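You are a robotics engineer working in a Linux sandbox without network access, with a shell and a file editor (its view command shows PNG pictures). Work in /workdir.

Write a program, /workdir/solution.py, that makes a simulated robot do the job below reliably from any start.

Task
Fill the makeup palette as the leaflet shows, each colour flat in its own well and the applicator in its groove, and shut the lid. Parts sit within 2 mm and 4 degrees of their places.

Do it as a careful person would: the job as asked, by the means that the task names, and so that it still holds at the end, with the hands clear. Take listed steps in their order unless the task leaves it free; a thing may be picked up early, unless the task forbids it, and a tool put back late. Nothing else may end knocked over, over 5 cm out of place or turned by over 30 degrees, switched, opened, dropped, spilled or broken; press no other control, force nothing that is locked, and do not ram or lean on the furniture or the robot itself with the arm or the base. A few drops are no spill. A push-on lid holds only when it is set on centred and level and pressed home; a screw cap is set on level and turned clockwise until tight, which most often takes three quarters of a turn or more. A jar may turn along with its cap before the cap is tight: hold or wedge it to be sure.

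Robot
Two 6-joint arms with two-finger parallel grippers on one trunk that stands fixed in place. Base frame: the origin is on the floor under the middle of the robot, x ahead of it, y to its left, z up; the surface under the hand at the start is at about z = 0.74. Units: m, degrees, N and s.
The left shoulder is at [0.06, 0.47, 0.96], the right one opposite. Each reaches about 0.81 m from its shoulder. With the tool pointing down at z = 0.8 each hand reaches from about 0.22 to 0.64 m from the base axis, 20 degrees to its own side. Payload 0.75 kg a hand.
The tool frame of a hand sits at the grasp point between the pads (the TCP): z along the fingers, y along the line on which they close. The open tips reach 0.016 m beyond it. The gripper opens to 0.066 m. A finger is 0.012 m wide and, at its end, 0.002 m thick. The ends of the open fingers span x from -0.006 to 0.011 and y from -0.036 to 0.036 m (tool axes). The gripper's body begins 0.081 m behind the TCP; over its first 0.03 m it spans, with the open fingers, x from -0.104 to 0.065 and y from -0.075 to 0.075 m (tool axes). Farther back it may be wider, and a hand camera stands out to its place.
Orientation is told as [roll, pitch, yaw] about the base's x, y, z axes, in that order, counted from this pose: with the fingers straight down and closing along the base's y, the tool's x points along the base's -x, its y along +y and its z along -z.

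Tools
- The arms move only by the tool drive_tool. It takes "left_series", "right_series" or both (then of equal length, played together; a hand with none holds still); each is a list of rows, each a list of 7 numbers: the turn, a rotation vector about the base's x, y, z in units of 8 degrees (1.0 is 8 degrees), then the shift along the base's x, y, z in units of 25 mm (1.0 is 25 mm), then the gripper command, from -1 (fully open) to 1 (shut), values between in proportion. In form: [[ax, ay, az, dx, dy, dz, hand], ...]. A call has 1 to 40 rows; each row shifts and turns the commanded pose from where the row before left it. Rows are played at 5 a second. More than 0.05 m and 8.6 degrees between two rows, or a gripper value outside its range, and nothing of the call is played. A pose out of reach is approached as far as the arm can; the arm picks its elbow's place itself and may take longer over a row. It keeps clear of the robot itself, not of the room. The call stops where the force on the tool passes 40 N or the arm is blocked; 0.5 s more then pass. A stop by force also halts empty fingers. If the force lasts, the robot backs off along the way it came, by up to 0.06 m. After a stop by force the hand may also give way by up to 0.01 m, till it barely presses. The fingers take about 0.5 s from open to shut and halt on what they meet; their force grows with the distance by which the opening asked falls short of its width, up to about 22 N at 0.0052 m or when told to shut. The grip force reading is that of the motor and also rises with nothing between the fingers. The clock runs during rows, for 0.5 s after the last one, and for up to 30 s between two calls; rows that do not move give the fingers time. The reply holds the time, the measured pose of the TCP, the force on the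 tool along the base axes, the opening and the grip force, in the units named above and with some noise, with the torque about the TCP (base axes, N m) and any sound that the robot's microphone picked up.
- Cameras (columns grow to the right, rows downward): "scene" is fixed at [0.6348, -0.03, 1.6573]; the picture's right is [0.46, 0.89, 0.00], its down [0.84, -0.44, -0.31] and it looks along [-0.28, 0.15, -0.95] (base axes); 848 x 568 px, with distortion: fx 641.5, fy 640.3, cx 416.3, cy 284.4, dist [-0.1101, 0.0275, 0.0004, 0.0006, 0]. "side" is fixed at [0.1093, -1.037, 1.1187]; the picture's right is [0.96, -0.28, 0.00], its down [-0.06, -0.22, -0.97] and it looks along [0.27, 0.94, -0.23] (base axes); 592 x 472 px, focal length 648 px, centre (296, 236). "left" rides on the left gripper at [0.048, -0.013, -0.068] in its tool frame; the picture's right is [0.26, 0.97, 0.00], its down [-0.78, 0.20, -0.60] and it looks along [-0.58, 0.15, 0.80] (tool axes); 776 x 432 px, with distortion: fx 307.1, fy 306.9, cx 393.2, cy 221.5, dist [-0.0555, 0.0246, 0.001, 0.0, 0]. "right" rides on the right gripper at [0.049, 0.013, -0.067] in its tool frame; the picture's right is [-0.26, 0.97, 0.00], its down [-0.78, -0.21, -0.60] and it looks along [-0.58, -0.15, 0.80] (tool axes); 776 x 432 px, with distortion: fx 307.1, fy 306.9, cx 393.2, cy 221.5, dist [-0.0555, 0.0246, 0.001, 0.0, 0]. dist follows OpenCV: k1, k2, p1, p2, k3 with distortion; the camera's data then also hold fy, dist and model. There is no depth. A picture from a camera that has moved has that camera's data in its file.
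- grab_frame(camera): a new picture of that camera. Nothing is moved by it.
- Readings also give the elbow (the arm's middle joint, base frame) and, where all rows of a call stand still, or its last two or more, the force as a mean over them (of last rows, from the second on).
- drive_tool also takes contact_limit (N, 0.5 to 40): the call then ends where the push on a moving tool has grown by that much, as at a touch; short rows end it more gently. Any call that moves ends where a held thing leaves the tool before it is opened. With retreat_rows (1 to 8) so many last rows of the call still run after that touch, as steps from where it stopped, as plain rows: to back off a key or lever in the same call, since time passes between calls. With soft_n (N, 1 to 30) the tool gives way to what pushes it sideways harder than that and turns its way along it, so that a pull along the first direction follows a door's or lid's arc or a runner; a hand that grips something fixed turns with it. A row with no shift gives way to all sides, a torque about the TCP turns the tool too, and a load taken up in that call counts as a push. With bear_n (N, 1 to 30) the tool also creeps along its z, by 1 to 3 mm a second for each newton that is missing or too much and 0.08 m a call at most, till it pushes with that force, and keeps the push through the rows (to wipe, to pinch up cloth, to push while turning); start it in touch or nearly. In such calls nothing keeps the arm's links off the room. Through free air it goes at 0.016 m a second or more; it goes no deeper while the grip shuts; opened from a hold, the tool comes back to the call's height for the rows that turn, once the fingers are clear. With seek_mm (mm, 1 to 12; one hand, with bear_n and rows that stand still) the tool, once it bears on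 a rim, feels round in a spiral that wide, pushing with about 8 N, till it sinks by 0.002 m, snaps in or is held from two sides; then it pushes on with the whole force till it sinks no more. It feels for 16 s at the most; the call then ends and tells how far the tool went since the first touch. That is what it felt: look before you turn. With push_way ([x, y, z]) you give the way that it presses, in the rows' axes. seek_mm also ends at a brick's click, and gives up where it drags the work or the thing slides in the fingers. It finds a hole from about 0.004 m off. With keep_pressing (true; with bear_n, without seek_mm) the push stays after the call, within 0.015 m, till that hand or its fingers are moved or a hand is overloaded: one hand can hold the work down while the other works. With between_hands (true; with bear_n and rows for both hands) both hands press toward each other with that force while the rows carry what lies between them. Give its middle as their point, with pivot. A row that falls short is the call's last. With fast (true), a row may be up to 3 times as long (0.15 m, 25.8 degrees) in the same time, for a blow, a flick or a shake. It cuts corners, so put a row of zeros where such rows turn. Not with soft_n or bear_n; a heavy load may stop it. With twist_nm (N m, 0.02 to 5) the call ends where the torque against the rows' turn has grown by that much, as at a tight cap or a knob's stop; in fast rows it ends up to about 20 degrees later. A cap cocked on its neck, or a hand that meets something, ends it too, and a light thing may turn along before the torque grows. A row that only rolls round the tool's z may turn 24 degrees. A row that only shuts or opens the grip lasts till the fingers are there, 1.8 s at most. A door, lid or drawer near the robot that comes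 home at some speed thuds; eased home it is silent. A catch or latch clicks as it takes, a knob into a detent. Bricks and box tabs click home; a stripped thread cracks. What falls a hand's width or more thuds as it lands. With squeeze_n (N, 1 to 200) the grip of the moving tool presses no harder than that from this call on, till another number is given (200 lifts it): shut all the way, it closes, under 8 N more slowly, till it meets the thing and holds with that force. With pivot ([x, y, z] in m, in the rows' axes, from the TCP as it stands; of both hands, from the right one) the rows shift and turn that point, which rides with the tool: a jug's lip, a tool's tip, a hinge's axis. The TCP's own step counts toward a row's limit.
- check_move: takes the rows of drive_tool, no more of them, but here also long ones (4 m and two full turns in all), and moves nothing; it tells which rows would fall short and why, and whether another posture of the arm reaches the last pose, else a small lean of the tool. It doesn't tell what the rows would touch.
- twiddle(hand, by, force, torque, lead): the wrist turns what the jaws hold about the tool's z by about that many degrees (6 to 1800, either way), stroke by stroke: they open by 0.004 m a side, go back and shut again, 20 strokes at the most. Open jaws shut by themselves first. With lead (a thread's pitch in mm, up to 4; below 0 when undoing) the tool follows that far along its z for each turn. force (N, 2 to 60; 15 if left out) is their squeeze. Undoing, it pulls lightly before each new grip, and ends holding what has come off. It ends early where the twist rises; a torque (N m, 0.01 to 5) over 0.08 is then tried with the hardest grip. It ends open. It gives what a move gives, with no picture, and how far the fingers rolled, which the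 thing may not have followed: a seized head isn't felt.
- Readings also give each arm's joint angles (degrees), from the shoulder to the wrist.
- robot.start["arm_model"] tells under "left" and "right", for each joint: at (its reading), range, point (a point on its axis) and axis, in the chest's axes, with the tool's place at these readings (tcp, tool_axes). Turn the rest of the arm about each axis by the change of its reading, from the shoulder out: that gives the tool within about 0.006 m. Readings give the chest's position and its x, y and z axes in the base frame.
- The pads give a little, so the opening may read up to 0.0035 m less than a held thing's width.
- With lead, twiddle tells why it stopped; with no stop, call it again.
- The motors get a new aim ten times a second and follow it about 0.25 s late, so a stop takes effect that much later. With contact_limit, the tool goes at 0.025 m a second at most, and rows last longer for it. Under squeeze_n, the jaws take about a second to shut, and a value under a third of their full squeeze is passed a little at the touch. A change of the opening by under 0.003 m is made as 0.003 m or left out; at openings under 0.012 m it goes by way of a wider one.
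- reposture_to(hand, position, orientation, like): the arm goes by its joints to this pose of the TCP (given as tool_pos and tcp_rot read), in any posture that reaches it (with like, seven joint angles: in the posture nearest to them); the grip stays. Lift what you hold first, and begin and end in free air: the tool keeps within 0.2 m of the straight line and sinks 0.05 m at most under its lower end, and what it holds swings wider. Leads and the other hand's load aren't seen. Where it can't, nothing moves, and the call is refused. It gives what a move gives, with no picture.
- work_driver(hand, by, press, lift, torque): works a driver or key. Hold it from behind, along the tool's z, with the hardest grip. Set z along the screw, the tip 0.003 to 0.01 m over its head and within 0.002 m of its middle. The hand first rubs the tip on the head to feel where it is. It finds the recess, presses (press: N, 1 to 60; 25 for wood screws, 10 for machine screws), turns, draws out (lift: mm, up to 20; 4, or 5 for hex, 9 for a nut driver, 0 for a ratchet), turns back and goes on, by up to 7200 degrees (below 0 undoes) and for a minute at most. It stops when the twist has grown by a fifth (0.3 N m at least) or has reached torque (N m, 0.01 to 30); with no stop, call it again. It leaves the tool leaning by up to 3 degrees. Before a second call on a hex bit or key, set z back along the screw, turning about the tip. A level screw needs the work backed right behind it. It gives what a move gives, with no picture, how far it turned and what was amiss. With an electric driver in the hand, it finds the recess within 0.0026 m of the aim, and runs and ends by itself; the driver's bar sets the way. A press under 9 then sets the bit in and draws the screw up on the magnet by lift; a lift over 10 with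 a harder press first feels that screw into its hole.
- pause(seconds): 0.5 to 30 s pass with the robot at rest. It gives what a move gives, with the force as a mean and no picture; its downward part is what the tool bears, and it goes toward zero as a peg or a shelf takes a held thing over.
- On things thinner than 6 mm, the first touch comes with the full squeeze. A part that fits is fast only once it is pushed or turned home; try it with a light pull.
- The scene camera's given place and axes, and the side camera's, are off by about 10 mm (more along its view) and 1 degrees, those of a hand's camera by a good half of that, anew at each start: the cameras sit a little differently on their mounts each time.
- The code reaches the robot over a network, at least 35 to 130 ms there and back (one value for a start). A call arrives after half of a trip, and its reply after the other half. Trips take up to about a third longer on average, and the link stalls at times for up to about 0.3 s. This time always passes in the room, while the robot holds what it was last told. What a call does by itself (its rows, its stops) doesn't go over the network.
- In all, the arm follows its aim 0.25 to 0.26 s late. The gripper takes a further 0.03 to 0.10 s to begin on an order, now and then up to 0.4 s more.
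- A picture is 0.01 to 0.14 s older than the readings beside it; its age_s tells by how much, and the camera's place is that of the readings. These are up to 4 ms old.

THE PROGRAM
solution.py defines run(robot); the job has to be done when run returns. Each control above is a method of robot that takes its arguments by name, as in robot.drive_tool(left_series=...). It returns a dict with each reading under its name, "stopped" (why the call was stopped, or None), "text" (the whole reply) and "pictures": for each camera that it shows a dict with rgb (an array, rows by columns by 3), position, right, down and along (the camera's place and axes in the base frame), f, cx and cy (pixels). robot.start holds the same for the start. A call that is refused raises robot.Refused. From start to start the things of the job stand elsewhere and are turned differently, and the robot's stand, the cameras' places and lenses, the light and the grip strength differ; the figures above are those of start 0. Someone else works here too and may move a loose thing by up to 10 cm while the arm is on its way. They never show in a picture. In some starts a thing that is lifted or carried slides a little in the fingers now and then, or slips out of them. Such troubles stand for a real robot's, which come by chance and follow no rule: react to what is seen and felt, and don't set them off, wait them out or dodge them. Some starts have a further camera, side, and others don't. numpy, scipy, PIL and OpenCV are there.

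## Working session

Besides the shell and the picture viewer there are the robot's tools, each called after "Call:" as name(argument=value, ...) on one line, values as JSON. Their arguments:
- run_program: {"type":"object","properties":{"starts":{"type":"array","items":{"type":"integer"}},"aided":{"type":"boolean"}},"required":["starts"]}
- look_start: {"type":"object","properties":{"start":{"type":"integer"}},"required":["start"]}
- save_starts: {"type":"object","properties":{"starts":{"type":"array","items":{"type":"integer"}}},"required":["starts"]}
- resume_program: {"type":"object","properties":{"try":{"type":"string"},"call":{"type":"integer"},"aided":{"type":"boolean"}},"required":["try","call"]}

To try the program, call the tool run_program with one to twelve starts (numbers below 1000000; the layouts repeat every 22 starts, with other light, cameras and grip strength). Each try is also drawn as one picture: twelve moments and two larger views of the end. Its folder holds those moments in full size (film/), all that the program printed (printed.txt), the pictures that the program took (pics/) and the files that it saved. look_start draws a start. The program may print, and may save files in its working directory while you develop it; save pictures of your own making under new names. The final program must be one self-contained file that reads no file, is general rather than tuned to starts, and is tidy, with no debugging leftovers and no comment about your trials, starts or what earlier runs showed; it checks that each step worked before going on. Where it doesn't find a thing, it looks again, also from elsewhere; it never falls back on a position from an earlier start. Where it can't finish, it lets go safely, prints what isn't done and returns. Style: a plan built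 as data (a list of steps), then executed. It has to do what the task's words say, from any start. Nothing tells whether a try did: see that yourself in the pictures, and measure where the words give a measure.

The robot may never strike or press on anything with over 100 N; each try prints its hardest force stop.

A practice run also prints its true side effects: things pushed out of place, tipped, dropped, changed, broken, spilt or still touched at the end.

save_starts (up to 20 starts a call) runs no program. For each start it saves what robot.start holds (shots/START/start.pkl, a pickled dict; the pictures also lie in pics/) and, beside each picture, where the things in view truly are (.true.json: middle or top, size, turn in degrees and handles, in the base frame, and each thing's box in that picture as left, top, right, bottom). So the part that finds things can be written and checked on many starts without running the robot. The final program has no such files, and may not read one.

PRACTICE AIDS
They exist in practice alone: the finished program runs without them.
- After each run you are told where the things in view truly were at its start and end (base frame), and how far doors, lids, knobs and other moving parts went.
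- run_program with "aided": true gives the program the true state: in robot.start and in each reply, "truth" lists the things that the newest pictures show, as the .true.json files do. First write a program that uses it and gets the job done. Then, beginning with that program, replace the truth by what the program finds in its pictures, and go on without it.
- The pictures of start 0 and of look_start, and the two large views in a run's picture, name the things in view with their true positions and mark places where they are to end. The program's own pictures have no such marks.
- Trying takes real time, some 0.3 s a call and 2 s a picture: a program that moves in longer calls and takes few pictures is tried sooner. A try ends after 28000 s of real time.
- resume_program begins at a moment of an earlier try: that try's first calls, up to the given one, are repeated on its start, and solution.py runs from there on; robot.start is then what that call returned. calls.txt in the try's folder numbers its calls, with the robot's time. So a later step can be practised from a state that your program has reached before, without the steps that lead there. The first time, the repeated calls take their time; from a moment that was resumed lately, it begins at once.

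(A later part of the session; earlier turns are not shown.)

View /workdir/runs/032_start114/film.png

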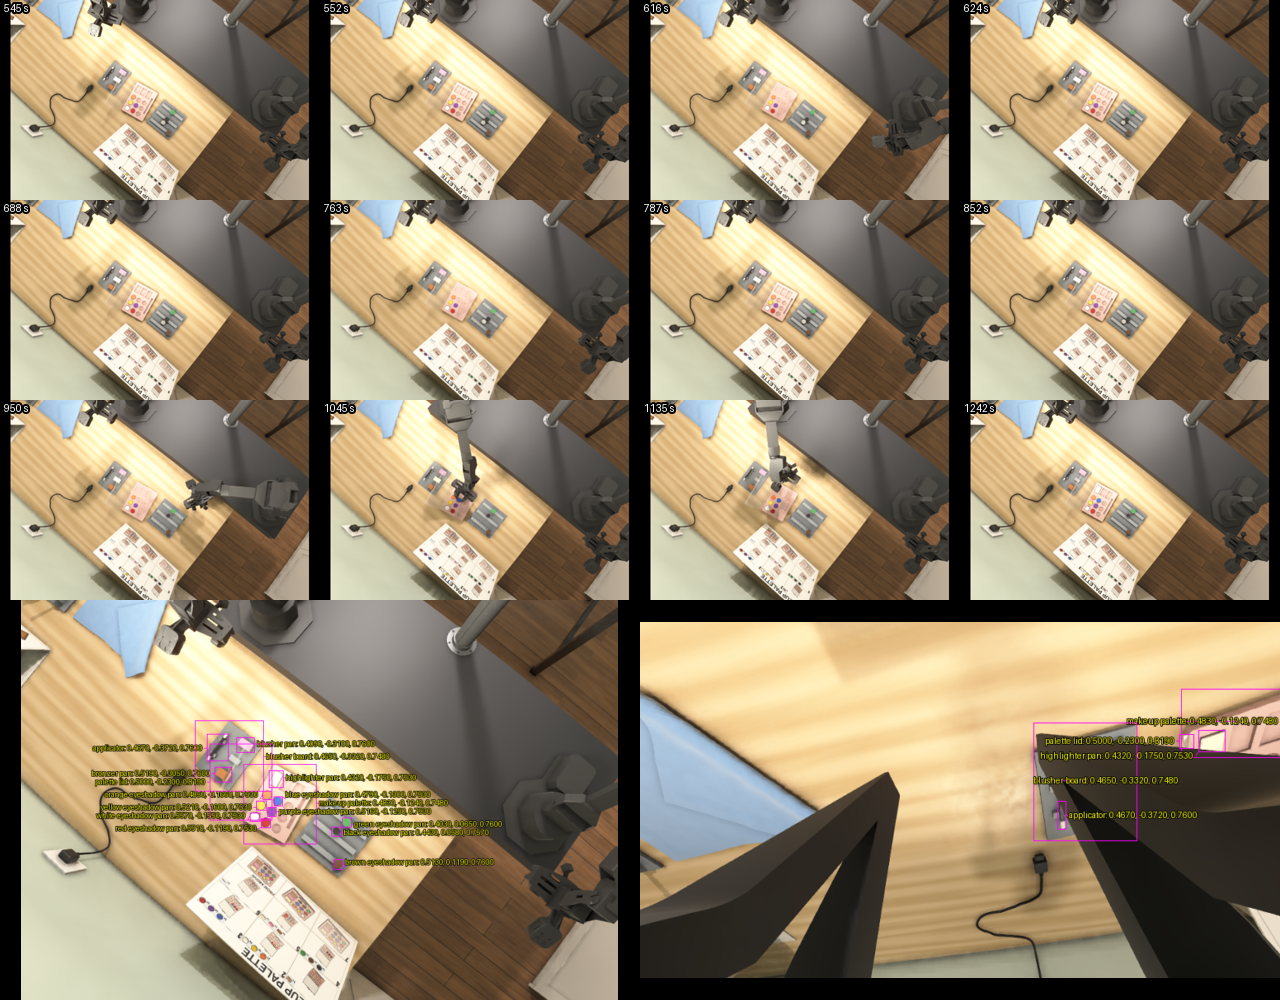

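Call:
run_program(starts=[202,203,204,205,206,207,208,209,210,211,212,213], aided=false)

```text
start 202: the program ran to its end; ended at 1354 s after 762 calls; force stops 0; side effects: none; picture: runs/033_start202/film.png
truly, at the start (base frame, m): makeup palette middle [0.478, -0.127, 0.748], turned -171.0 degrees; white eyeshadow pan middle [0.465, 0.01, 0.76], turned -90.0 degrees; yellow eyeshadow pan middle [0.41, 0.01, 0.76], turned -90.0 degrees; orange eyeshadow pan middle [0.52, 0.065, 0.76], turned -90.0 degrees; red eyeshadow pan middle [0.41, 0.12, 0.76], turned -90.0 degrees; purple eyeshadow pan middle [0.52, 0.01, 0.76], turned -90.0 degrees; blue eyeshadow pan middle [0.465, 0.12, 0.76], turned -90.0 degrees; green eyeshadow pan middle [0.41, 0.065, 0.76], turned -90.0 degrees; brown eyeshadow pan middle [0.52, 0.12, 0.76], turned -90.0 degrees; black eyeshadow pan middle [0.465, 0.065, 0.76], turned -90.0 degrees; highlighter pan middle [0.464, -0.307, 0.76], turned -85.0 degrees; blusher pan middle [0.409, -0.31, 0.76], turned -85.0 degrees; bronzer pan middle [0.519, -0.305, 0.76], turned -85.0 degrees; applicator middle [0.467, -0.372, 0.76], turned 2.0 degrees; palette lid middle [0.494, -0.232, 0.82], turned to 113.5 degrees (shut 0.0, open 115.0); blusher board middle [0.465, -0.332, 0.748], turned -88.0 degrees
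truly, at the end (base frame, m): makeup palette middle [0.481, -0.124, 0.748], turned -172.0 degrees; white eyeshadow pan middle [0.554, -0.156, 0.753], turned -151.0 degrees; yellow eyeshadow pan middle [0.519, -0.161, 0.753], turned -141.0 degrees; orange eyeshadow pan middle [0.484, -0.167, 0.753], turned -180.0 degrees; red eyeshadow pan middle [0.55, -0.12, 0.753], turned -132.0 degrees; purple eyeshadow pan middle [0.514, -0.126, 0.753], turned -112.0 degrees; blue eyeshadow pan middle [0.478, -0.131, 0.753], turned -135.0 degrees; green eyeshadow pan middle [0.545, -0.085, 0.753], turned -111.0 degrees; brown eyeshadow pan middle [0.508, -0.09, 0.753], turned -73.0 degrees; black eyeshadow pan middle [0.473, -0.095, 0.753], turned -119.0 degrees; highlighter pan middle [0.43, -0.174, 0.753], turned 9.0 degrees; blusher pan middle [0.425, -0.138, 0.753], turned 9.0 degrees; bronzer pan middle [0.419, -0.102, 0.753], turned -172.0 degrees; applicator middle [0.472, -0.066, 0.753], turned -172.0 degrees; blusher board middle [0.465, -0.332, 0.748], turned -88.0 degrees; heater plug middle [0.604, -0.41, 0.748], turned 90.0 degrees
truly, parts that move: palette lid turns from 0 (shut) to 115 (open) degrees: 113.5 at the start, -0 to 115 on the way, -0 at the end
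The palette is filled and shut.

start 203: the program ran to its end; ended at 1020 s after 599 calls; force stops 0; side effects: none; picture: runs/033_start203/film.png
truly, at the start (base frame, m): makeup palette middle [0.487, -0.051, 0.748], turned -95.0 degrees; white eyeshadow pan middle [0.521, 0.11, 0.76], turned -85.0 degrees; yellow eyeshadow pan middle [0.467, 0.105, 0.76], turned -85.0 degrees; orange eyeshadow pan middle [0.572, 0.169, 0.76], turned -85.0 degrees; red eyeshadow pan middle [0.458, 0.215, 0.76], turned -85.0 degrees; purple eyeshadow pan middle [0.576, 0.114, 0.76], turned -85.0 degrees; blue eyeshadow pan middle [0.512, 0.219, 0.76], turned -85.0 degrees; green eyeshadow pan middle [0.462, 0.16, 0.76], turned -85.0 degrees; brown eyeshadow pan middle [0.567, 0.224, 0.76], turned -85.0 degrees; black eyeshadow pan middle [0.517, 0.164, 0.76], turned -85.0 degrees; highlighter pan middle [0.515, -0.22, 0.76], turned -87.0 degrees; blusher pan middle [0.46, -0.22, 0.76], turned -87.0 degrees; bronzer pan middle [0.57, -0.22, 0.76], turned -87.0 degrees; applicator middle [0.515, -0.285, 0.76], turned 0.0 degrees; eyeshadow board middle [0.517, 0.164, 0.748], turned -85.0 degrees; palette leaflet middle [0.755, 0.211, 0.873], turned -87.0 degrees
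truly, at the end (base frame, m): makeup palette middle [0.416, -0.046, 0.748], turned -98.0 degrees; white eyeshadow pan middle [0.467, 0.016, 0.753], turned -81.0 degrees; yellow eyeshadow pan middle [0.462, -0.02, 0.753], turned -108.0 degrees; orange eyeshadow pan middle [0.457, -0.055, 0.753], turned -114.0 degrees; red eyeshadow pan middle [0.431, 0.02, 0.753], turned -113.0 degrees; purple eyeshadow pan middle [0.427, -0.015, 0.753], turned -92.0 degrees; blue eyeshadow pan middle [0.422, -0.051, 0.753], turned -124.0 degrees; green eyeshadow pan middle [0.396, 0.026, 0.753], turned -108.0 degrees; brown eyeshadow pan middle [0.391, -0.01, 0.753], turned -137.0 degrees; black eyeshadow pan middle [0.386, -0.046, 0.753], turned -123.0 degrees; highlighter pan middle [0.45, -0.109, 0.753], turned -98.0 degrees; blusher pan middle [0.414, -0.104, 0.753], turned -97.0 degrees; bronzer pan middle [0.379, -0.099, 0.753], turned -97.0 degrees; applicator middle [0.357, -0.039, 0.753], turned 82.0 degrees; blue towel middle [0.376, -0.786, 0.745], its own corners [[0.37, -0.841, 0.748], [0.241, -0.955, 0.743], [0.483, -0.957, 0.743], [0.529, -0.659, 0.743]], 72% lying open; blusher board middle [0.515, -0.245, 0.748], turned -90.0 degrees
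truly, parts that move: palette lid turns from 0 (shut) to 115 (open) degrees: 112.8 at the start, -0 to 115 on the way, -0 at the end
calibrate the left arm: the palette is not where it was
The palette is filled and shut.

start 204: the program ran to its end; ended at 1403 s after 764 calls; force stops 0; side effects: none; picture: runs/033_start204/film.png
truly, at the start (base frame, m): makeup palette middle [0.464, -0.099, 0.748], turned -97.0 degrees; white eyeshadow pan middle [0.481, 0.059, 0.76], turned -91.0 degrees; yellow eyeshadow pan middle [0.426, 0.061, 0.76], turned -91.0 degrees; orange eyeshadow pan middle [0.538, 0.113, 0.76], turned -91.0 degrees; red eyeshadow pan middle [0.429, 0.171, 0.76], turned -91.0 degrees; purple eyeshadow pan middle [0.536, 0.058, 0.76], turned -91.0 degrees; blue eyeshadow pan middle [0.484, 0.169, 0.76], turned -91.0 degrees; green eyeshadow pan middle [0.428, 0.116, 0.76], turned -91.0 degrees; brown eyeshadow pan middle [0.539, 0.168, 0.76], turned -91.0 degrees; black eyeshadow pan middle [0.483, 0.114, 0.76], turned -91.0 degrees; highlighter pan middle [0.471, -0.271, 0.76], turned -85.0 degrees; blusher pan middle [0.416, -0.273, 0.76], turned -85.0 degrees; bronzer pan middle [0.526, -0.269, 0.76], turned -85.0 degrees; applicator middle [0.473, -0.336, 0.76], turned 2.0 degrees; blusher board middle [0.472, -0.296, 0.748], turned -88.0 degrees; palette lid middle [0.569, -0.112, 0.82], turned to 112.8 degrees (shut 0.0, open 115.0)
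truly, at the end (base frame, m): makeup palette middle [0.469, -0.096, 0.748], turned -97.0 degrees; white eyeshadow pan middle [0.519, -0.034, 0.753], turned -126.0 degrees; yellow eyeshadow pan middle [0.514, -0.07, 0.753], turned -115.0 degrees; orange eyeshadow pan middle [0.511, -0.105, 0.753], turned -163.0 degrees; red eyeshadow pan middle [0.484, -0.029, 0.753], turned -90.0 degrees; purple eyeshadow pan middle [0.479, -0.066, 0.753], turned -90.0 degrees; blue eyeshadow pan middle [0.475, -0.101, 0.753], turned -78.0 degrees; green eyeshadow pan middle [0.447, -0.026, 0.753], turned -89.0 degrees; brown eyeshadow pan middle [0.444, -0.061, 0.753], turned -98.0 degrees; black eyeshadow pan middle [0.438, -0.097, 0.753], turned -78.0 degrees; highlighter pan middle [0.503, -0.159, 0.753], turned -97.0 degrees; blusher pan middle [0.468, -0.155, 0.753], turned -97.0 degrees; bronzer pan middle [0.432, -0.15, 0.753], turned -97.0 degrees; applicator middle [0.411, -0.088, 0.753], turned 84.0 degrees; blusher board middle [0.472, -0.296, 0.748], turned -88.0 degrees; heater plug middle [0.604, -0.36, 0.748], turned 90.0 degrees
truly, parts that move: palette lid turns from 0 (shut) to 115 (open) degrees: 112.8 at the start, -0 to 115 on the way, -0 at the end
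put in the red: the red doesn't lie flat in its well
The palette is filled and shut.

start 205: the program ran to its end; ended at 1774 s after 930 calls; force stops 0; side effects: none; picture: runs/033_start205/film.png
truly, at the start (base frame, m): makeup palette middle [0.503, -0.092, 0.748], turned -97.0 degrees; white eyeshadow pan middle [0.515, 0.06, 0.76], turned -90.0 degrees; yellow eyeshadow pan middle [0.46, 0.06, 0.76], turned -90.0 degrees; orange eyeshadow pan middle [0.57, 0.115, 0.76], turned -90.0 degrees; red eyeshadow pan middle [0.46, 0.17, 0.76], turned -90.0 degrees; purple eyeshadow pan middle [0.57, 0.06, 0.76], turned -90.0 degrees; blue eyeshadow pan middle [0.515, 0.17, 0.76], turned -90.0 degrees; green eyeshadow pan middle [0.46, 0.115, 0.76], turned -90.0 degrees; brown eyeshadow pan middle [0.57, 0.17, 0.76], turned -90.0 degrees; black eyeshadow pan middle [0.515, 0.115, 0.76], turned -90.0 degrees; highlighter pan middle [0.523, -0.262, 0.76], turned -82.0 degrees; blusher pan middle [0.468, -0.266, 0.76], turned -82.0 degrees; bronzer pan middle [0.577, -0.257, 0.76], turned -82.0 degrees; applicator middle [0.528, -0.327, 0.76], turned 5.0 degrees; eyeshadow board middle [0.515, 0.115, 0.748], turned -90.0 degrees; palette lid middle [0.607, -0.105, 0.82], turned to 112.8 degrees (shut 0.0, open 115.0)
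truly, at the end (base frame, m): makeup palette middle [0.51, -0.086, 0.748], turned -98.0 degrees; white eyeshadow pan middle [0.56, -0.025, 0.753], turned -107.0 degrees; yellow eyeshadow pan middle [0.555, -0.06, 0.753], turned -94.0 degrees; orange eyeshadow pan middle [0.55, -0.096, 0.753], turned -125.0 degrees; red eyeshadow pan middle [0.524, -0.02, 0.753], turned -77.0 degrees; purple eyeshadow pan middle [0.519, -0.055, 0.753], turned 135.0 degrees; blue eyeshadow pan middle [0.514, -0.092, 0.753], turned -123.0 degrees; green eyeshadow pan middle [0.489, -0.015, 0.753], turned -113.0 degrees; brown eyeshadow pan middle [0.484, -0.05, 0.753], turned -118.0 degrees; black eyeshadow pan middle [0.479, -0.087, 0.753], turned -117.0 degrees; highlighter pan middle [0.543, -0.15, 0.753], turned -97.0 degrees; blusher pan middle [0.508, -0.144, 0.753], turned -97.0 degrees; bronzer pan middle [0.472, -0.14, 0.753], turned -98.0 degrees; applicator middle [0.451, -0.079, 0.753], turned -97.0 degrees; blusher board middle [0.525, -0.287, 0.748], turned -85.0 degrees
truly, parts that move: palette lid turns from 0 (shut) to 115 (open) degrees: 112.8 at the start, -0 to 115 on the way, -0 at the end
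put in the yellow: the yellow doesn't lie flat in its well
put in the purple: the left arm was stopped: stopped in row 16 (left hand): the held thing left the tool; the commanded pose is now the measured one
put in the purple: the purple lay face down
The palette is filled and shut.

start 206: the program ran to its end; ended at 1061 s after 642 calls; force stops 0; side effects: none; picture: runs/033_start206/film.png
truly, at the start (base frame, m): makeup palette middle [0.505, 0.041, 0.748], turned -97.0 degrees; white eyeshadow pan middle [0.515, 0.21, 0.76], turned -90.0 degrees; yellow eyeshadow pan middle [0.46, 0.21, 0.76], turned -90.0 degrees; orange eyeshadow pan middle [0.57, 0.265, 0.76], turned -90.0 degrees; red eyeshadow pan middle [0.46, 0.32, 0.76], turned -90.0 degrees; purple eyeshadow pan middle [0.57, 0.21, 0.76], turned -90.0 degrees; blue eyeshadow pan middle [0.515, 0.32, 0.76], turned -90.0 degrees; green eyeshadow pan middle [0.46, 0.265, 0.76], turned -90.0 degrees; brown eyeshadow pan middle [0.57, 0.32, 0.76], turned -90.0 degrees; black eyeshadow pan middle [0.515, 0.265, 0.76], turned -90.0 degrees; highlighter pan middle [0.515, -0.12, 0.76], turned -87.0 degrees; blusher pan middle [0.46, -0.12, 0.76], turned -87.0 degrees; bronzer pan middle [0.57, -0.12, 0.76], turned -87.0 degrees; applicator middle [0.515, -0.185, 0.76], turned 0.0 degrees; eyeshadow board middle [0.515, 0.265, 0.748], turned -90.0 degrees; palette lid middle [0.609, 0.028, 0.82], turned to 112.8 degrees (shut 0.0, open 115.0)
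truly, at the end (base frame, m): makeup palette middle [0.507, 0.038, 0.748], turned -97.0 degrees; white eyeshadow pan middle [0.556, 0.101, 0.753], turned -106.0 degrees; yellow eyeshadow pan middle [0.553, 0.065, 0.753], turned -116.0 degrees; orange eyeshadow pan middle [0.547, 0.029, 0.753], turned -119.0 degrees; red eyeshadow pan middle [0.521, 0.105, 0.753], turned -125.0 degrees; purple eyeshadow pan middle [0.516, 0.069, 0.753], turned -116.0 degrees; blue eyeshadow pan middle [0.512, 0.034, 0.753], turned -138.0 degrees; green eyeshadow pan middle [0.485, 0.109, 0.753], turned -118.0 degrees; brown eyeshadow pan middle [0.481, 0.074, 0.753], turned -137.0 degrees; black eyeshadow pan middle [0.476, 0.037, 0.753], turned -97.0 degrees; highlighter pan middle [0.541, -0.025, 0.753], turned -98.0 degrees; blusher pan middle [0.505, -0.02, 0.753], turned -97.0 degrees; bronzer pan middle [0.47, -0.016, 0.753], turned -97.0 degrees; applicator middle [0.449, 0.044, 0.753], turned 83.0 degrees; blue towel middle [0.376, -0.686, 0.745], its own corners [[0.37, -0.741, 0.748], [0.241, -0.855, 0.743], [0.483, -0.857, 0.743], [0.529, -0.559, 0.743]], 72% lying open; eyeshadow board middle [0.515, 0.265, 0.748], turned -90.0 degrees
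truly, parts that move: palette lid turns from 0 (shut) to 115 (open) degrees: 112.8 at the start, -0 to 115 on the way, -0 at the end
The palette is filled and shut.

start 207: the program ran to its end; ended at 996 s after 601 calls; force stops 0; side effects: none; picture: runs/033_start207/film.png
truly, at the start (base frame, m): makeup palette middle [0.492, -0.045, 0.748], turned -87.0 degrees; white eyeshadow pan middle [0.521, 0.112, 0.76], turned -93.0 degrees; yellow eyeshadow pan middle [0.466, 0.115, 0.76], turned -93.0 degrees; orange eyeshadow pan middle [0.579, 0.164, 0.76], turned -93.0 degrees; red eyeshadow pan middle [0.472, 0.225, 0.76], turned -93.0 degrees; purple eyeshadow pan middle [0.576, 0.109, 0.76], turned -93.0 degrees; blue eyeshadow pan middle [0.527, 0.222, 0.76], turned -93.0 degrees; green eyeshadow pan middle [0.469, 0.17, 0.76], turned -93.0 degrees; brown eyeshadow pan middle [0.582, 0.219, 0.76], turned -93.0 degrees; black eyeshadow pan middle [0.524, 0.167, 0.76], turned -93.0 degrees; highlighter pan middle [0.515, -0.22, 0.76], turned -87.0 degrees; blusher pan middle [0.46, -0.22, 0.76], turned -87.0 degrees; bronzer pan middle [0.57, -0.22, 0.76], turned -87.0 degrees; applicator middle [0.515, -0.285, 0.76], turned 0.0 degrees; palette lid middle [0.597, -0.04, 0.82], turned to 112.8 degrees (shut 0.0, open 115.0); blusher board middle [0.515, -0.245, 0.748], turned -90.0 degrees
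truly, at the end (base frame, m): makeup palette middle [0.492, -0.05, 0.748], turned -87.0 degrees; white eyeshadow pan middle [0.529, 0.021, 0.753], turned -109.0 degrees; yellow eyeshadow pan middle [0.532, -0.015, 0.753], turned -112.0 degrees; orange eyeshadow pan middle [0.534, -0.051, 0.753], turned -122.0 degrees; red eyeshadow pan middle [0.494, 0.019, 0.753], turned -120.0 degrees; purple eyeshadow pan middle [0.496, -0.018, 0.753], turned -101.0 degrees; blue eyeshadow pan middle [0.498, -0.053, 0.753], turned -140.0 degrees; green eyeshadow pan middle [0.458, 0.017, 0.753], turned -115.0 degrees; brown eyeshadow pan middle [0.46, -0.019, 0.753], turned -128.0 degrees; black eyeshadow pan middle [0.462, -0.055, 0.753], turned -133.0 degrees; highlighter pan middle [0.536, -0.105, 0.753], turned -87.0 degrees; blusher pan middle [0.5, -0.108, 0.753], turned -87.0 degrees; bronzer pan middle [0.465, -0.11, 0.753], turned -86.0 degrees; applicator middle [0.433, -0.054, 0.753], turned -86.0 degrees; blue towel middle [0.376, -0.786, 0.745], its own corners [[0.371, -0.841, 0.748], [0.241, -0.955, 0.743], [0.483, -0.957, 0.743], [0.529, -0.659, 0.743]], 72% lying open; blusher board middle [0.515, -0.245, 0.748], turned -90.0 degrees
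truly, parts that move: palette lid turns from 0 (shut) to 115 (open) degrees: 112.8 at the start, -0 to 115 on the way, -0 at the end
The palette is filled and shut.

start 208: the program ran to its end; ended at 1417 s after 738 calls; force stops 0; side effects: none; picture: runs/033_start208/film.png
truly, at the start (base frame, m): makeup palette middle [0.453, -0.036, 0.748], turned 175.0 degrees; white eyeshadow pan middle [0.465, 0.11, 0.76], turned -90.0 degrees; yellow eyeshadow pan middle [0.41, 0.11, 0.76], turned -90.0 degrees; orange eyeshadow pan middle [0.52, 0.165, 0.76], turned -90.0 degrees; red eyeshadow pan middle [0.41, 0.22, 0.76], turned -90.0 degrees; purple eyeshadow pan middle [0.52, 0.11, 0.76], turned -90.0 degrees; blue eyeshadow pan middle [0.465, 0.22, 0.76], turned -90.0 degrees; green eyeshadow pan middle [0.41, 0.165, 0.76], turned -90.0 degrees; brown eyeshadow pan middle [0.52, 0.22, 0.76], turned -90.0 degrees; black eyeshadow pan middle [0.465, 0.165, 0.76], turned -90.0 degrees; highlighter pan middle [0.468, -0.214, 0.76], turned -88.0 degrees; blusher pan middle [0.413, -0.213, 0.76], turned -88.0 degrees; bronzer pan middle [0.523, -0.215, 0.76], turned -88.0 degrees; applicator middle [0.467, -0.279, 0.76], turned -1.0 degrees; palette lid middle [0.444, -0.141, 0.82], turned to 113.5 degrees (shut 0.0, open 115.0); eyeshadow board middle [0.465, 0.165, 0.748], turned -90.0 degrees
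truly, at the end (base frame, m): makeup palette middle [0.456, -0.035, 0.748], turned 176.0 degrees; white eyeshadow pan middle [0.52, -0.082, 0.753], turned -155.0 degrees; yellow eyeshadow pan middle [0.484, -0.079, 0.753], turned -74.0 degrees; orange eyeshadow pan middle [0.449, -0.077, 0.753], turned -94.0 degrees; red eyeshadow pan middle [0.522, -0.046, 0.753], turned -53.0 degrees; purple eyeshadow pan middle [0.487, -0.043, 0.753], turned -85.0 degrees; blue eyeshadow pan middle [0.451, -0.041, 0.753], turned -124.0 degrees; green eyeshadow pan middle [0.526, -0.01, 0.753], turned -123.0 degrees; brown eyeshadow pan middle [0.489, -0.007, 0.753], turned -95.0 degrees; black eyeshadow pan middle [0.454, -0.005, 0.753], turned -94.0 degrees; highlighter pan middle [0.395, -0.073, 0.753], turned -4.0 degrees; blusher pan middle [0.397, -0.037, 0.753], turned 176.0 degrees; bronzer pan middle [0.4, -0.001, 0.753], turned 176.0 degrees; applicator middle [0.459, 0.023, 0.753], turned -4.0 degrees; blusher board middle [0.468, -0.239, 0.748], turned -91.0 degrees; blue towel middle [0.326, -0.786, 0.745], its own corners [[0.32, -0.841, 0.748], [0.191, -0.955, 0.743], [0.433, -0.957, 0.743], [0.479, -0.659, 0.743]], 72% lying open
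truly, parts that move: palette lid turns from 0 (shut) to 115 (open) degrees: 113.5 at the start, -0 to 115 on the way, -0 at the end
put in the purple: the purple doesn't lie flat in its well
put in the green: the left arm was stopped: stopped in row 27 (left hand): the held thing left the tool; the commanded pose is now the measured one
The palette is filled and shut.

start 209: the program ran to its end; ended at 1266 s after 732 calls; force stops 0; side effects: none; picture: runs/033_start209/film.png
truly, at the start (base frame, m): makeup palette middle [0.511, -0.005, 0.748], turned -96.0 degrees; white eyeshadow pan middle [0.515, 0.16, 0.76], turned -90.0 degrees; yellow eyeshadow pan middle [0.46, 0.16, 0.76], turned -90.0 degrees; orange eyeshadow pan middle [0.57, 0.215, 0.76], turned -90.0 degrees; red eyeshadow pan middle [0.46, 0.27, 0.76], turned -90.0 degrees; purple eyeshadow pan middle [0.57, 0.16, 0.76], turned -90.0 degrees; blue eyeshadow pan middle [0.515, 0.27, 0.76], turned -90.0 degrees; green eyeshadow pan middle [0.46, 0.215, 0.76], turned -90.0 degrees; brown eyeshadow pan middle [0.57, 0.27, 0.76], turned -90.0 degrees; black eyeshadow pan middle [0.515, 0.215, 0.76], turned -90.0 degrees; highlighter pan middle [0.515, -0.17, 0.76], turned -87.0 degrees; blusher pan middle [0.46, -0.17, 0.76], turned -87.0 degrees; bronzer pan middle [0.57, -0.17, 0.76], turned -87.0 degrees; applicator middle [0.515, -0.235, 0.76], turned 0.0 degrees; blusher board middle [0.515, -0.195, 0.748], turned -90.0 degrees; palette lid middle [0.615, -0.017, 0.82], turned to 112.8 degrees (shut 0.0, open 115.0)
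truly, at the end (base frame, m): makeup palette middle [0.513, -0.008, 0.748], turned -96.0 degrees; white eyeshadow pan middle [0.562, 0.055, 0.753], turned -106.0 degrees; yellow eyeshadow pan middle [0.559, 0.019, 0.753], turned -107.0 degrees; orange eyeshadow pan middle [0.555, -0.016, 0.753], turned -120.0 degrees; red eyeshadow pan middle [0.526, 0.06, 0.753], turned -127.0 degrees; purple eyeshadow pan middle [0.523, 0.023, 0.753], turned -107.0 degrees; blue eyeshadow pan middle [0.519, -0.012, 0.753], turned -144.0 degrees; green eyeshadow pan middle [0.491, 0.062, 0.753], turned -108.0 degrees; brown eyeshadow pan middle [0.487, 0.027, 0.753], turned -127.0 degrees; black eyeshadow pan middle [0.483, -0.008, 0.753], turned -130.0 degrees; highlighter pan middle [0.549, -0.07, 0.753], turned -97.0 degrees; blusher pan middle [0.513, -0.066, 0.753], turned -96.0 degrees; bronzer pan middle [0.478, -0.062, 0.753], turned -96.0 degrees; applicator middle [0.455, -0.002, 0.753], turned -96.0 degrees; blue towel middle [0.376, -0.736, 0.745], its own corners [[0.37, -0.791, 0.748], [0.241, -0.905, 0.743], [0.483, -0.907, 0.743], [0.529, -0.609, 0.743]], 72% lying open; eyeshadow board middle [0.515, 0.215, 0.748], turned -90.0 degrees
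truly, parts that move: palette lid turns from 0 (shut) to 115 (open) degrees: 112.8 at the start, -0 to 115 on the way, -0 at the end
put in the orange: the orange doesn't lie flat in its well
The palette is filled and shut.

start 210: the program ran to its end; ended at 973 s after 594 calls; force stops 0; side effects: none; picture: runs/033_start210/film.png
truly, at the start (base frame, m): makeup palette middle [0.463, 0.033, 0.748], turned -89.0 degrees; white eyeshadow pan middle [0.472, 0.209, 0.76], turned -96.0 degrees; yellow eyeshadow pan middle [0.417, 0.215, 0.76], turned -96.0 degrees; orange eyeshadow pan middle [0.532, 0.258, 0.76], turned -96.0 degrees; red eyeshadow pan middle [0.429, 0.324, 0.76], turned -96.0 degrees; purple eyeshadow pan middle [0.527, 0.203, 0.76], turned -96.0 degrees; blue eyeshadow pan middle [0.483, 0.319, 0.76], turned -96.0 degrees; green eyeshadow pan middle [0.423, 0.27, 0.76], turned -96.0 degrees; brown eyeshadow pan middle [0.538, 0.313, 0.76], turned -96.0 degrees; black eyeshadow pan middle [0.478, 0.264, 0.76], turned -96.0 degrees; highlighter pan middle [0.465, -0.12, 0.76], turned -87.0 degrees; blusher pan middle [0.41, -0.12, 0.76], turned -87.0 degrees; bronzer pan middle [0.52, -0.12, 0.76], turned -87.0 degrees; applicator middle [0.465, -0.185, 0.76], turned 0.0 degrees; eyeshadow board middle [0.478, 0.264, 0.748], turned -96.0 degrees; palette leaflet middle [0.733, 0.305, 0.873], turned -77.0 degrees
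truly, at the end (base frame, m): makeup palette middle [0.466, 0.028, 0.748], turned -89.0 degrees; white eyeshadow pan middle [0.507, 0.097, 0.753], turned -118.0 degrees; yellow eyeshadow pan middle [0.507, 0.061, 0.753], turned -127.0 degrees; orange eyeshadow pan middle [0.508, 0.024, 0.753], turned -136.0 degrees; red eyeshadow pan middle [0.471, 0.096, 0.753], turned -141.0 degrees; purple eyeshadow pan middle [0.472, 0.06, 0.753], turned -113.0 degrees; blue eyeshadow pan middle [0.472, 0.024, 0.753], turned -154.0 degrees; green eyeshadow pan middle [0.435, 0.095, 0.753], turned -128.0 degrees; brown eyeshadow pan middle [0.435, 0.059, 0.753], turned -145.0 degrees; black eyeshadow pan middle [0.436, 0.023, 0.753], turned -143.0 degrees; highlighter pan middle [0.508, -0.03, 0.753], turned -89.0 degrees; blusher pan middle [0.472, -0.03, 0.753], turned -89.0 degrees; bronzer pan middle [0.437, -0.031, 0.753], turned -89.0 degrees; applicator middle [0.407, 0.027, 0.753], turned -89.0 degrees; blue towel middle [0.326, -0.686, 0.745], its own corners [[0.32, -0.741, 0.748], [0.191, -0.855, 0.743], [0.433, -0.857, 0.743], [0.479, -0.559, 0.743]], 72% lying open; eyeshadow board middle [0.478, 0.264, 0.748], turned -96.0 degrees
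truly, parts that move: palette lid turns from 0 (shut) to 115 (open) degrees: 112.8 at the start, -0 to 115 on the way, -0 at the end
The palette is filled and shut.

start 211: the program ran to its end; ended at 979 s after 572 calls; force stops 0; side effects: none; picture: runs/033_start211/film.png
truly, at the start (base frame, m): makeup palette middle [0.492, -0.038, 0.748], turned -96.0 degrees; white eyeshadow pan middle [0.515, 0.11, 0.76], turned -90.0 degrees; yellow eyeshadow pan middle [0.46, 0.11, 0.76], turned -90.0 degrees; orange eyeshadow pan middle [0.57, 0.165, 0.76], turned -90.0 degrees; red eyeshadow pan middle [0.46, 0.22, 0.76], turned -90.0 degrees; purple eyeshadow pan middle [0.57, 0.11, 0.76], turned -90.0 degrees; blue eyeshadow pan middle [0.515, 0.22, 0.76], turned -90.0 degrees; green eyeshadow pan middle [0.46, 0.165, 0.76], turned -90.0 degrees; brown eyeshadow pan middle [0.57, 0.22, 0.76], turned -90.0 degrees; black eyeshadow pan middle [0.515, 0.165, 0.76], turned -90.0 degrees; highlighter pan middle [0.515, -0.22, 0.76], turned -87.0 degrees; blusher pan middle [0.46, -0.22, 0.76], turned -87.0 degrees; bronzer pan middle [0.57, -0.22, 0.76], turned -87.0 degrees; applicator middle [0.515, -0.285, 0.76], turned 0.0 degrees; palette lid middle [0.596, -0.05, 0.82], turned to 112.8 degrees (shut 0.0, open 115.0); eyeshadow board middle [0.515, 0.165, 0.748], turned -90.0 degrees
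truly, at the end (base frame, m): makeup palette middle [0.494, -0.04, 0.748], turned -96.0 degrees; white eyeshadow pan middle [0.543, 0.024, 0.753], turned -108.0 degrees; yellow eyeshadow pan middle [0.539, -0.012, 0.753], turned -114.0 degrees; orange eyeshadow pan middle [0.535, -0.048, 0.753], turned -123.0 degrees; red eyeshadow pan middle [0.507, 0.027, 0.753], turned -117.0 degrees; purple eyeshadow pan middle [0.503, -0.009, 0.753], turned -107.0 degrees; blue eyeshadow pan middle [0.5, -0.045, 0.753], turned -127.0 degrees; green eyeshadow pan middle [0.471, 0.03, 0.753], turned -114.0 degrees; brown eyeshadow pan middle [0.468, -0.005, 0.753], turned -131.0 degrees; black eyeshadow pan middle [0.464, -0.041, 0.753], turned -126.0 degrees; highlighter pan middle [0.531, -0.103, 0.753], turned -96.0 degrees; blusher pan middle [0.494, -0.099, 0.753], turned -96.0 degrees; bronzer pan middle [0.459, -0.095, 0.753], turned -95.0 degrees; applicator middle [0.436, -0.034, 0.753], turned -96.0 degrees; blue towel middle [0.376, -0.786, 0.745], its own corners [[0.37, -0.841, 0.748], [0.241, -0.955, 0.743], [0.483, -0.957, 0.743], [0.529, -0.659, 0.743]], 72% lying open; blusher board middle [0.515, -0.245, 0.748], turned -90.0 degrees
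truly, parts that move: palette lid turns from 0 (shut) to 115 (open) degrees: 112.8 at the start, -0 to 115 on the way, -0 at the end
The palette is filled and shut.

start 212: the program ran to its end; ended at 1259 s after 744 calls; force stops 0; side effects: none; picture: runs/033_start212/film.png
truly, at the start (base frame, m): makeup palette middle [0.513, -0.009, 0.748], turned -94.0 degrees; white eyeshadow pan middle [0.54, 0.161, 0.76], turned -90.0 degrees; yellow eyeshadow pan middle [0.485, 0.161, 0.76], turned -90.0 degrees; orange eyeshadow pan middle [0.595, 0.215, 0.76], turned -90.0 degrees; red eyeshadow pan middle [0.485, 0.271, 0.76], turned -90.0 degrees; purple eyeshadow pan middle [0.595, 0.16, 0.76], turned -90.0 degrees; blue eyeshadow pan middle [0.54, 0.271, 0.76], turned -90.0 degrees; green eyeshadow pan middle [0.485, 0.216, 0.76], turned -90.0 degrees; brown eyeshadow pan middle [0.595, 0.27, 0.76], turned -90.0 degrees; black eyeshadow pan middle [0.54, 0.216, 0.76], turned -90.0 degrees; highlighter pan middle [0.515, -0.17, 0.76], turned -87.0 degrees; blusher pan middle [0.46, -0.17, 0.76], turned -87.0 degrees; bronzer pan middle [0.57, -0.17, 0.76], turned -87.0 degrees; applicator middle [0.515, -0.235, 0.76], turned 0.0 degrees; eyeshadow board middle [0.54, 0.216, 0.748], turned -90.0 degrees; blusher board middle [0.515, -0.195, 0.748], turned -90.0 degrees
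truly, at the end (base frame, m): makeup palette middle [0.516, -0.012, 0.748], turned -94.0 degrees; white eyeshadow pan middle [0.562, 0.054, 0.753], turned -122.0 degrees; yellow eyeshadow pan middle [0.56, 0.017, 0.753], turned -116.0 degrees; orange eyeshadow pan middle [0.558, -0.018, 0.753], turned -123.0 degrees; red eyeshadow pan middle [0.527, 0.056, 0.753], turned -133.0 degrees; purple eyeshadow pan middle [0.524, 0.019, 0.753], turned -106.0 degrees; blue eyeshadow pan middle [0.522, -0.016, 0.753], turned -142.0 degrees; green eyeshadow pan middle [0.491, 0.058, 0.753], turned -115.0 degrees; brown eyeshadow pan middle [0.489, 0.022, 0.753], turned -128.0 degrees; black eyeshadow pan middle [0.486, -0.014, 0.753], turned -145.0 degrees; highlighter pan middle [0.554, -0.073, 0.753], turned -93.0 degrees; blusher pan middle [0.519, -0.07, 0.753], turned -94.0 degrees; bronzer pan middle [0.482, -0.067, 0.753], turned -93.0 degrees; applicator middle [0.458, -0.008, 0.753], turned -94.0 degrees; blue towel middle [0.376, -0.736, 0.745], its own corners [[0.371, -0.791, 0.748], [0.241, -0.905, 0.743], [0.483, -0.907, 0.743], [0.529, -0.609, 0.743]], 72% lying open
truly, parts that move: palette lid turns from 0 (shut) to 115 (open) degrees: 112.8 at the start, -0 to 115 on the way, -0 at the end
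put in the applicator: the applicator doesn't lie flat in its well
The palette is filled and shut.

start 213: the program ran to its end; ended at 3301 s after 1397 calls; force stops 0; side effects: none; picture: runs/033_start213/film.png
truly, at the start (base frame, m): makeup palette middle [0.536, 0.007, 0.748], turned 79.0 degrees; white eyeshadow pan middle [0.515, 0.16, 0.76], turned -90.0 degrees; yellow eyeshadow pan middle [0.46, 0.16, 0.76], turned -90.0 degrees; orange eyeshadow pan middle [0.57, 0.215, 0.76], turned -90.0 degrees; red eyeshadow pan middle [0.46, 0.27, 0.76], turned -90.0 degrees; purple eyeshadow pan middle [0.57, 0.16, 0.76], turned -90.0 degrees; blue eyeshadow pan middle [0.515, 0.27, 0.76], turned -90.0 degrees; green eyeshadow pan middle [0.46, 0.215, 0.76], turned -90.0 degrees; brown eyeshadow pan middle [0.57, 0.27, 0.76], turned -90.0 degrees; black eyeshadow pan middle [0.515, 0.215, 0.76], turned -90.0 degrees; highlighter pan middle [0.525, -0.164, 0.76], turned -85.0 degrees; blusher pan middle [0.47, -0.166, 0.76], turned -85.0 degrees; bronzer pan middle [0.58, -0.162, 0.76], turned -85.0 degrees; applicator middle [0.527, -0.229, 0.76], turned 2.0 degrees; palette lid middle [0.432, 0.027, 0.82], turned to 113.5 degrees (shut 0.0, open 115.0); blusher board middle [0.525, -0.189, 0.748], turned -88.0 degrees
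truly, at the end (base frame, m): makeup palette middle [0.421, 0.029, 0.748], turned 84.0 degrees; white eyeshadow pan middle [0.372, -0.034, 0.753], turned -88.0 degrees; yellow eyeshadow pan middle [0.376, 0.002, 0.753], turned -137.0 degrees; orange eyeshadow pan middle [0.379, 0.038, 0.753], turned -137.0 degrees; red eyeshadow pan middle [0.407, -0.038, 0.753], turned -110.0 degrees; purple eyeshadow pan middle [0.412, -0.002, 0.753], turned -130.0 degrees; blue eyeshadow pan middle [0.415, 0.034, 0.753], turned -77.0 degrees; green eyeshadow pan middle [0.443, -0.042, 0.753], turned -131.0 degrees; brown eyeshadow pan middle [0.447, -0.006, 0.753], turned -164.0 degrees; black eyeshadow pan middle [0.45, 0.03, 0.753], turned -81.0 degrees; highlighter pan middle [0.385, 0.091, 0.753], turned 83.0 degrees; blusher pan middle [0.422, 0.088, 0.753], turned -96.0 degrees; bronzer pan middle [0.457, 0.084, 0.753], turned -96.0 degrees; applicator middle [0.479, 0.022, 0.753], turned -96.0 degrees; blue towel middle [0.376, -0.736, 0.745], its own corners [[0.37, -0.791, 0.748], [0.241, -0.905, 0.743], [0.483, -0.907, 0.743], [0.529, -0.609, 0.743]], 72% lying open; eyeshadow board middle [0.515, 0.215, 0.748], turned -90.0 degrees
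truly, parts that move: palette lid turns from 0 (shut) to 115 (open) degrees: 113.5 at the start, -0 to 115 on the way, -0 at the end
bring the wells and the lid within reach: there is no better place for the palette
bring the wells and the lid within reach: there is no better place for the palette
bring the wells and the lid within reach: there is no better place for the palette
bring the wells and the lid within reach: there is no better place for the palette
bring the wells and the lid within reach: there is no better place for the palette
bring the wells and the lid within reach: there is no better place for the palette
bring the wells and the lid within reach: there is no better place for the palette
bring the wells and the lid within reach: there is no better place for the palette
put in the white: the white is not where it was
put in the white: the palette is not where it was
put in the black: the black doesn't lie flat in its well
put in the highlighter: no hand can bring the highlighter to its well
The palette is filled and shut.
```

```bash
cd /workdir && cat dev/endcheck.py | head -20; python3 dev/endcheck.py <<'E'
202 481 -124 -172 554 -156 519 -161 484 -167 550 -120 514 -126 478 -131 545 -85 508 -90 473 -95 430 -174 425 -138 419 -102 472 -66 9 9 -172 -172
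203 416 -46 -98 467 16 462 -20 457 -55 431 20 427 -15 422 -51 396 26 391 -10 386 -46 450 -109 414 -104 379 -99 357 -39 -98 -97 -97 82
204 469 -96 -97 519 -34 514 -70 511 -105 484 -29 479 -66 475 -101 447 -26 444 -61 438 -97 503 -159 468 -155 432 -150 411 -88 -97 -97 -97 84
205 510 -86 -98 560 -25 555 -60 550 -96 524 -20 519 -55 514 -92 489 -15 484 -50 479 -87 543 -150 508 -144 472 -140 451 -79 -97 -97 -98 -97
206 507 38 -97 556 101 553 65 547 29 521 105 516 69 512 34 485 109 481 74 476 37 541 -25 505 -20 470 -16 449 44 -98 -97 -97 83
207 492 -50 -87 529 21 532 -15 534 -51 494 19 496 -18 498 -53 458 17 460 -19 462 -55 536 -105 500 -108 465 -110 433 -54 -87 -87 -86 -86
208 456 -35 176 520 -82 484 -79 449 -77 522 -46 487 -43 451 -41 526 -10 489 -7 454 -5 395 -73 397 -37 400 -1 459 23 -4 176 176 -4
209 513 -8 -96 562 55 559 19 555 -16 526 60 523 23 519 -12 491 62 487 27 483 -8 549 -70 513 -66 478 -62 455 -2 -97 -96 -96 -96
210 466 28 -89 507 97 507 61 508 24 471 96 472 60 472 24 435 95 435 59 436 23 508 -30 472 -30 437 -31 407 27 -89 -89 -89 -89
211 494 -40 -96 543 24 539 -12 535 -48 507 27 503 -9 500 -45 471 30 468 -5 464 -41 531 -103 494 -99 459 -95 436 -34 -96 -96 -95 -96
212 516 -12 -94 562 54 560 17 558 -18 527 56 524 19 522 -16 491 58 489 22 486 -14 554 -73 519 -70 482 -67 458 -8 -93 -94 -93 -94
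213 421 29 84 372 -34 376 2 379 38 407 -38 412 -2 415 34 443 -42 447 -6 450 30 385 91 422 88 457 84 479 22 83 -96 -96 -96
E
ls runs/033_start213/pics/*scene.png | awk -F/ '{print $4}' | sort -n | tr '\n' ' '; ls runs/033_start203/pics/*.png | awk -F/ '{print $4}' | sort -n | head -24 | tr '\n' ' '
```

```text
import numpy as np,sys
W=np.array([(-68,44),(-32,44),(4,44),(-68,8),(-32,8),(4,8),(-68,-28),(-32,-28),(4,-28),(58,44),(58,8),(58,-28),(0,-56.5)],float)
for line in sys.stdin:
    v=line.split()
    if not v: continue
    s=v[0]; v=np.array(v[1:],float); c,yaw,P,Y=v[:2],v[2],v[3:29].reshape(13,2),v[29:]
    best=None
    for d in np.linspace(-.5,.5,11):
        a=np.radians(yaw+d); R=np.array([[np.cos(a),-np.sin(a)],[np.sin(a),np.cos(a)]])
        e=np.linalg.norm((P-c)@R+(0,2)-W,axis=1)
        if best is None or e.sum()<best.sum(): best=e
    print(s,'worst offset mm',best.max().round(1),'worst turn',abs((Y-yaw+90)%180-90).max())
202 worst offset mm 1.3 worst turn 1.0
203 worst offset mm 1.4 worst turn 1.0
204 worst offset mm 1.4 worst turn 1.0
205 worst offset mm 1.9 worst turn 1.0
206 worst offset mm 1.3 worst turn 1.0
207 worst offset mm 1.5 worst turn 1.0
208 worst offset mm 1.4 worst turn 0.0
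209 worst offset mm 1.1 worst turn 1.0
210 worst offset mm 1.1 worst turn 0.0
211 worst offset mm 1.5 worst turn 1.0
212 worst offset mm 1.1 worst turn 1.0
213 worst offset mm 1.3 worst turn 1.0
000_scene.png 007_scene.png 050_scene.png 051_scene.png 060_scene.png 061_scene.png 070_scene.png 071_scene.png 080_scene.png 081_scene.png 089_scene.png 090_scene.png 098_scene.png 099_scene.png 107_scene.png 108_scene.png 116_scene.png 117_scene.png 125_scene.png 126_scene.png 134_scene.png 135_scene.png 142_scene.png 143_scene.png 150_scene.png 151_scene.png 158_scene.png 159_scene.png 166_scene.png 167_scene.png 174_scene.png 175_scene.png 182_scene.png 183_scene.png 190_scene.png 191_scene.png 198_scene.png 205_scene.png 206_scene.png 213_scene.png 214_scene.png 221_scene.png 324_scene.png 331_scene.png 332_scene.png 339_scene.png 340_scene.png 382_scene.png 469_scene.png 510_scene.png 556_scene.png 661_scene.png 797_scene.png 877_scene.png 1021_scene.png 1117_scene.png 1146_scene.png 1153_scene.png 1154_scene.png 1193_scene.png 1345_scene.png 1422_scene.png 000_left.png 000_right.png 000_scene.png 000_side.png 007_scene.png 011_right.png 013_right.png 015_right.png 018_right.png 020_right.png 028_left.png 030_left.png 033_left.png 035_left.png 038_left.png 042_scene.png 046_right.png 050_scene.png 055_left.png 057_left.png 059_left.png 062_left.png 064_left.png 068_scene.png 
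```

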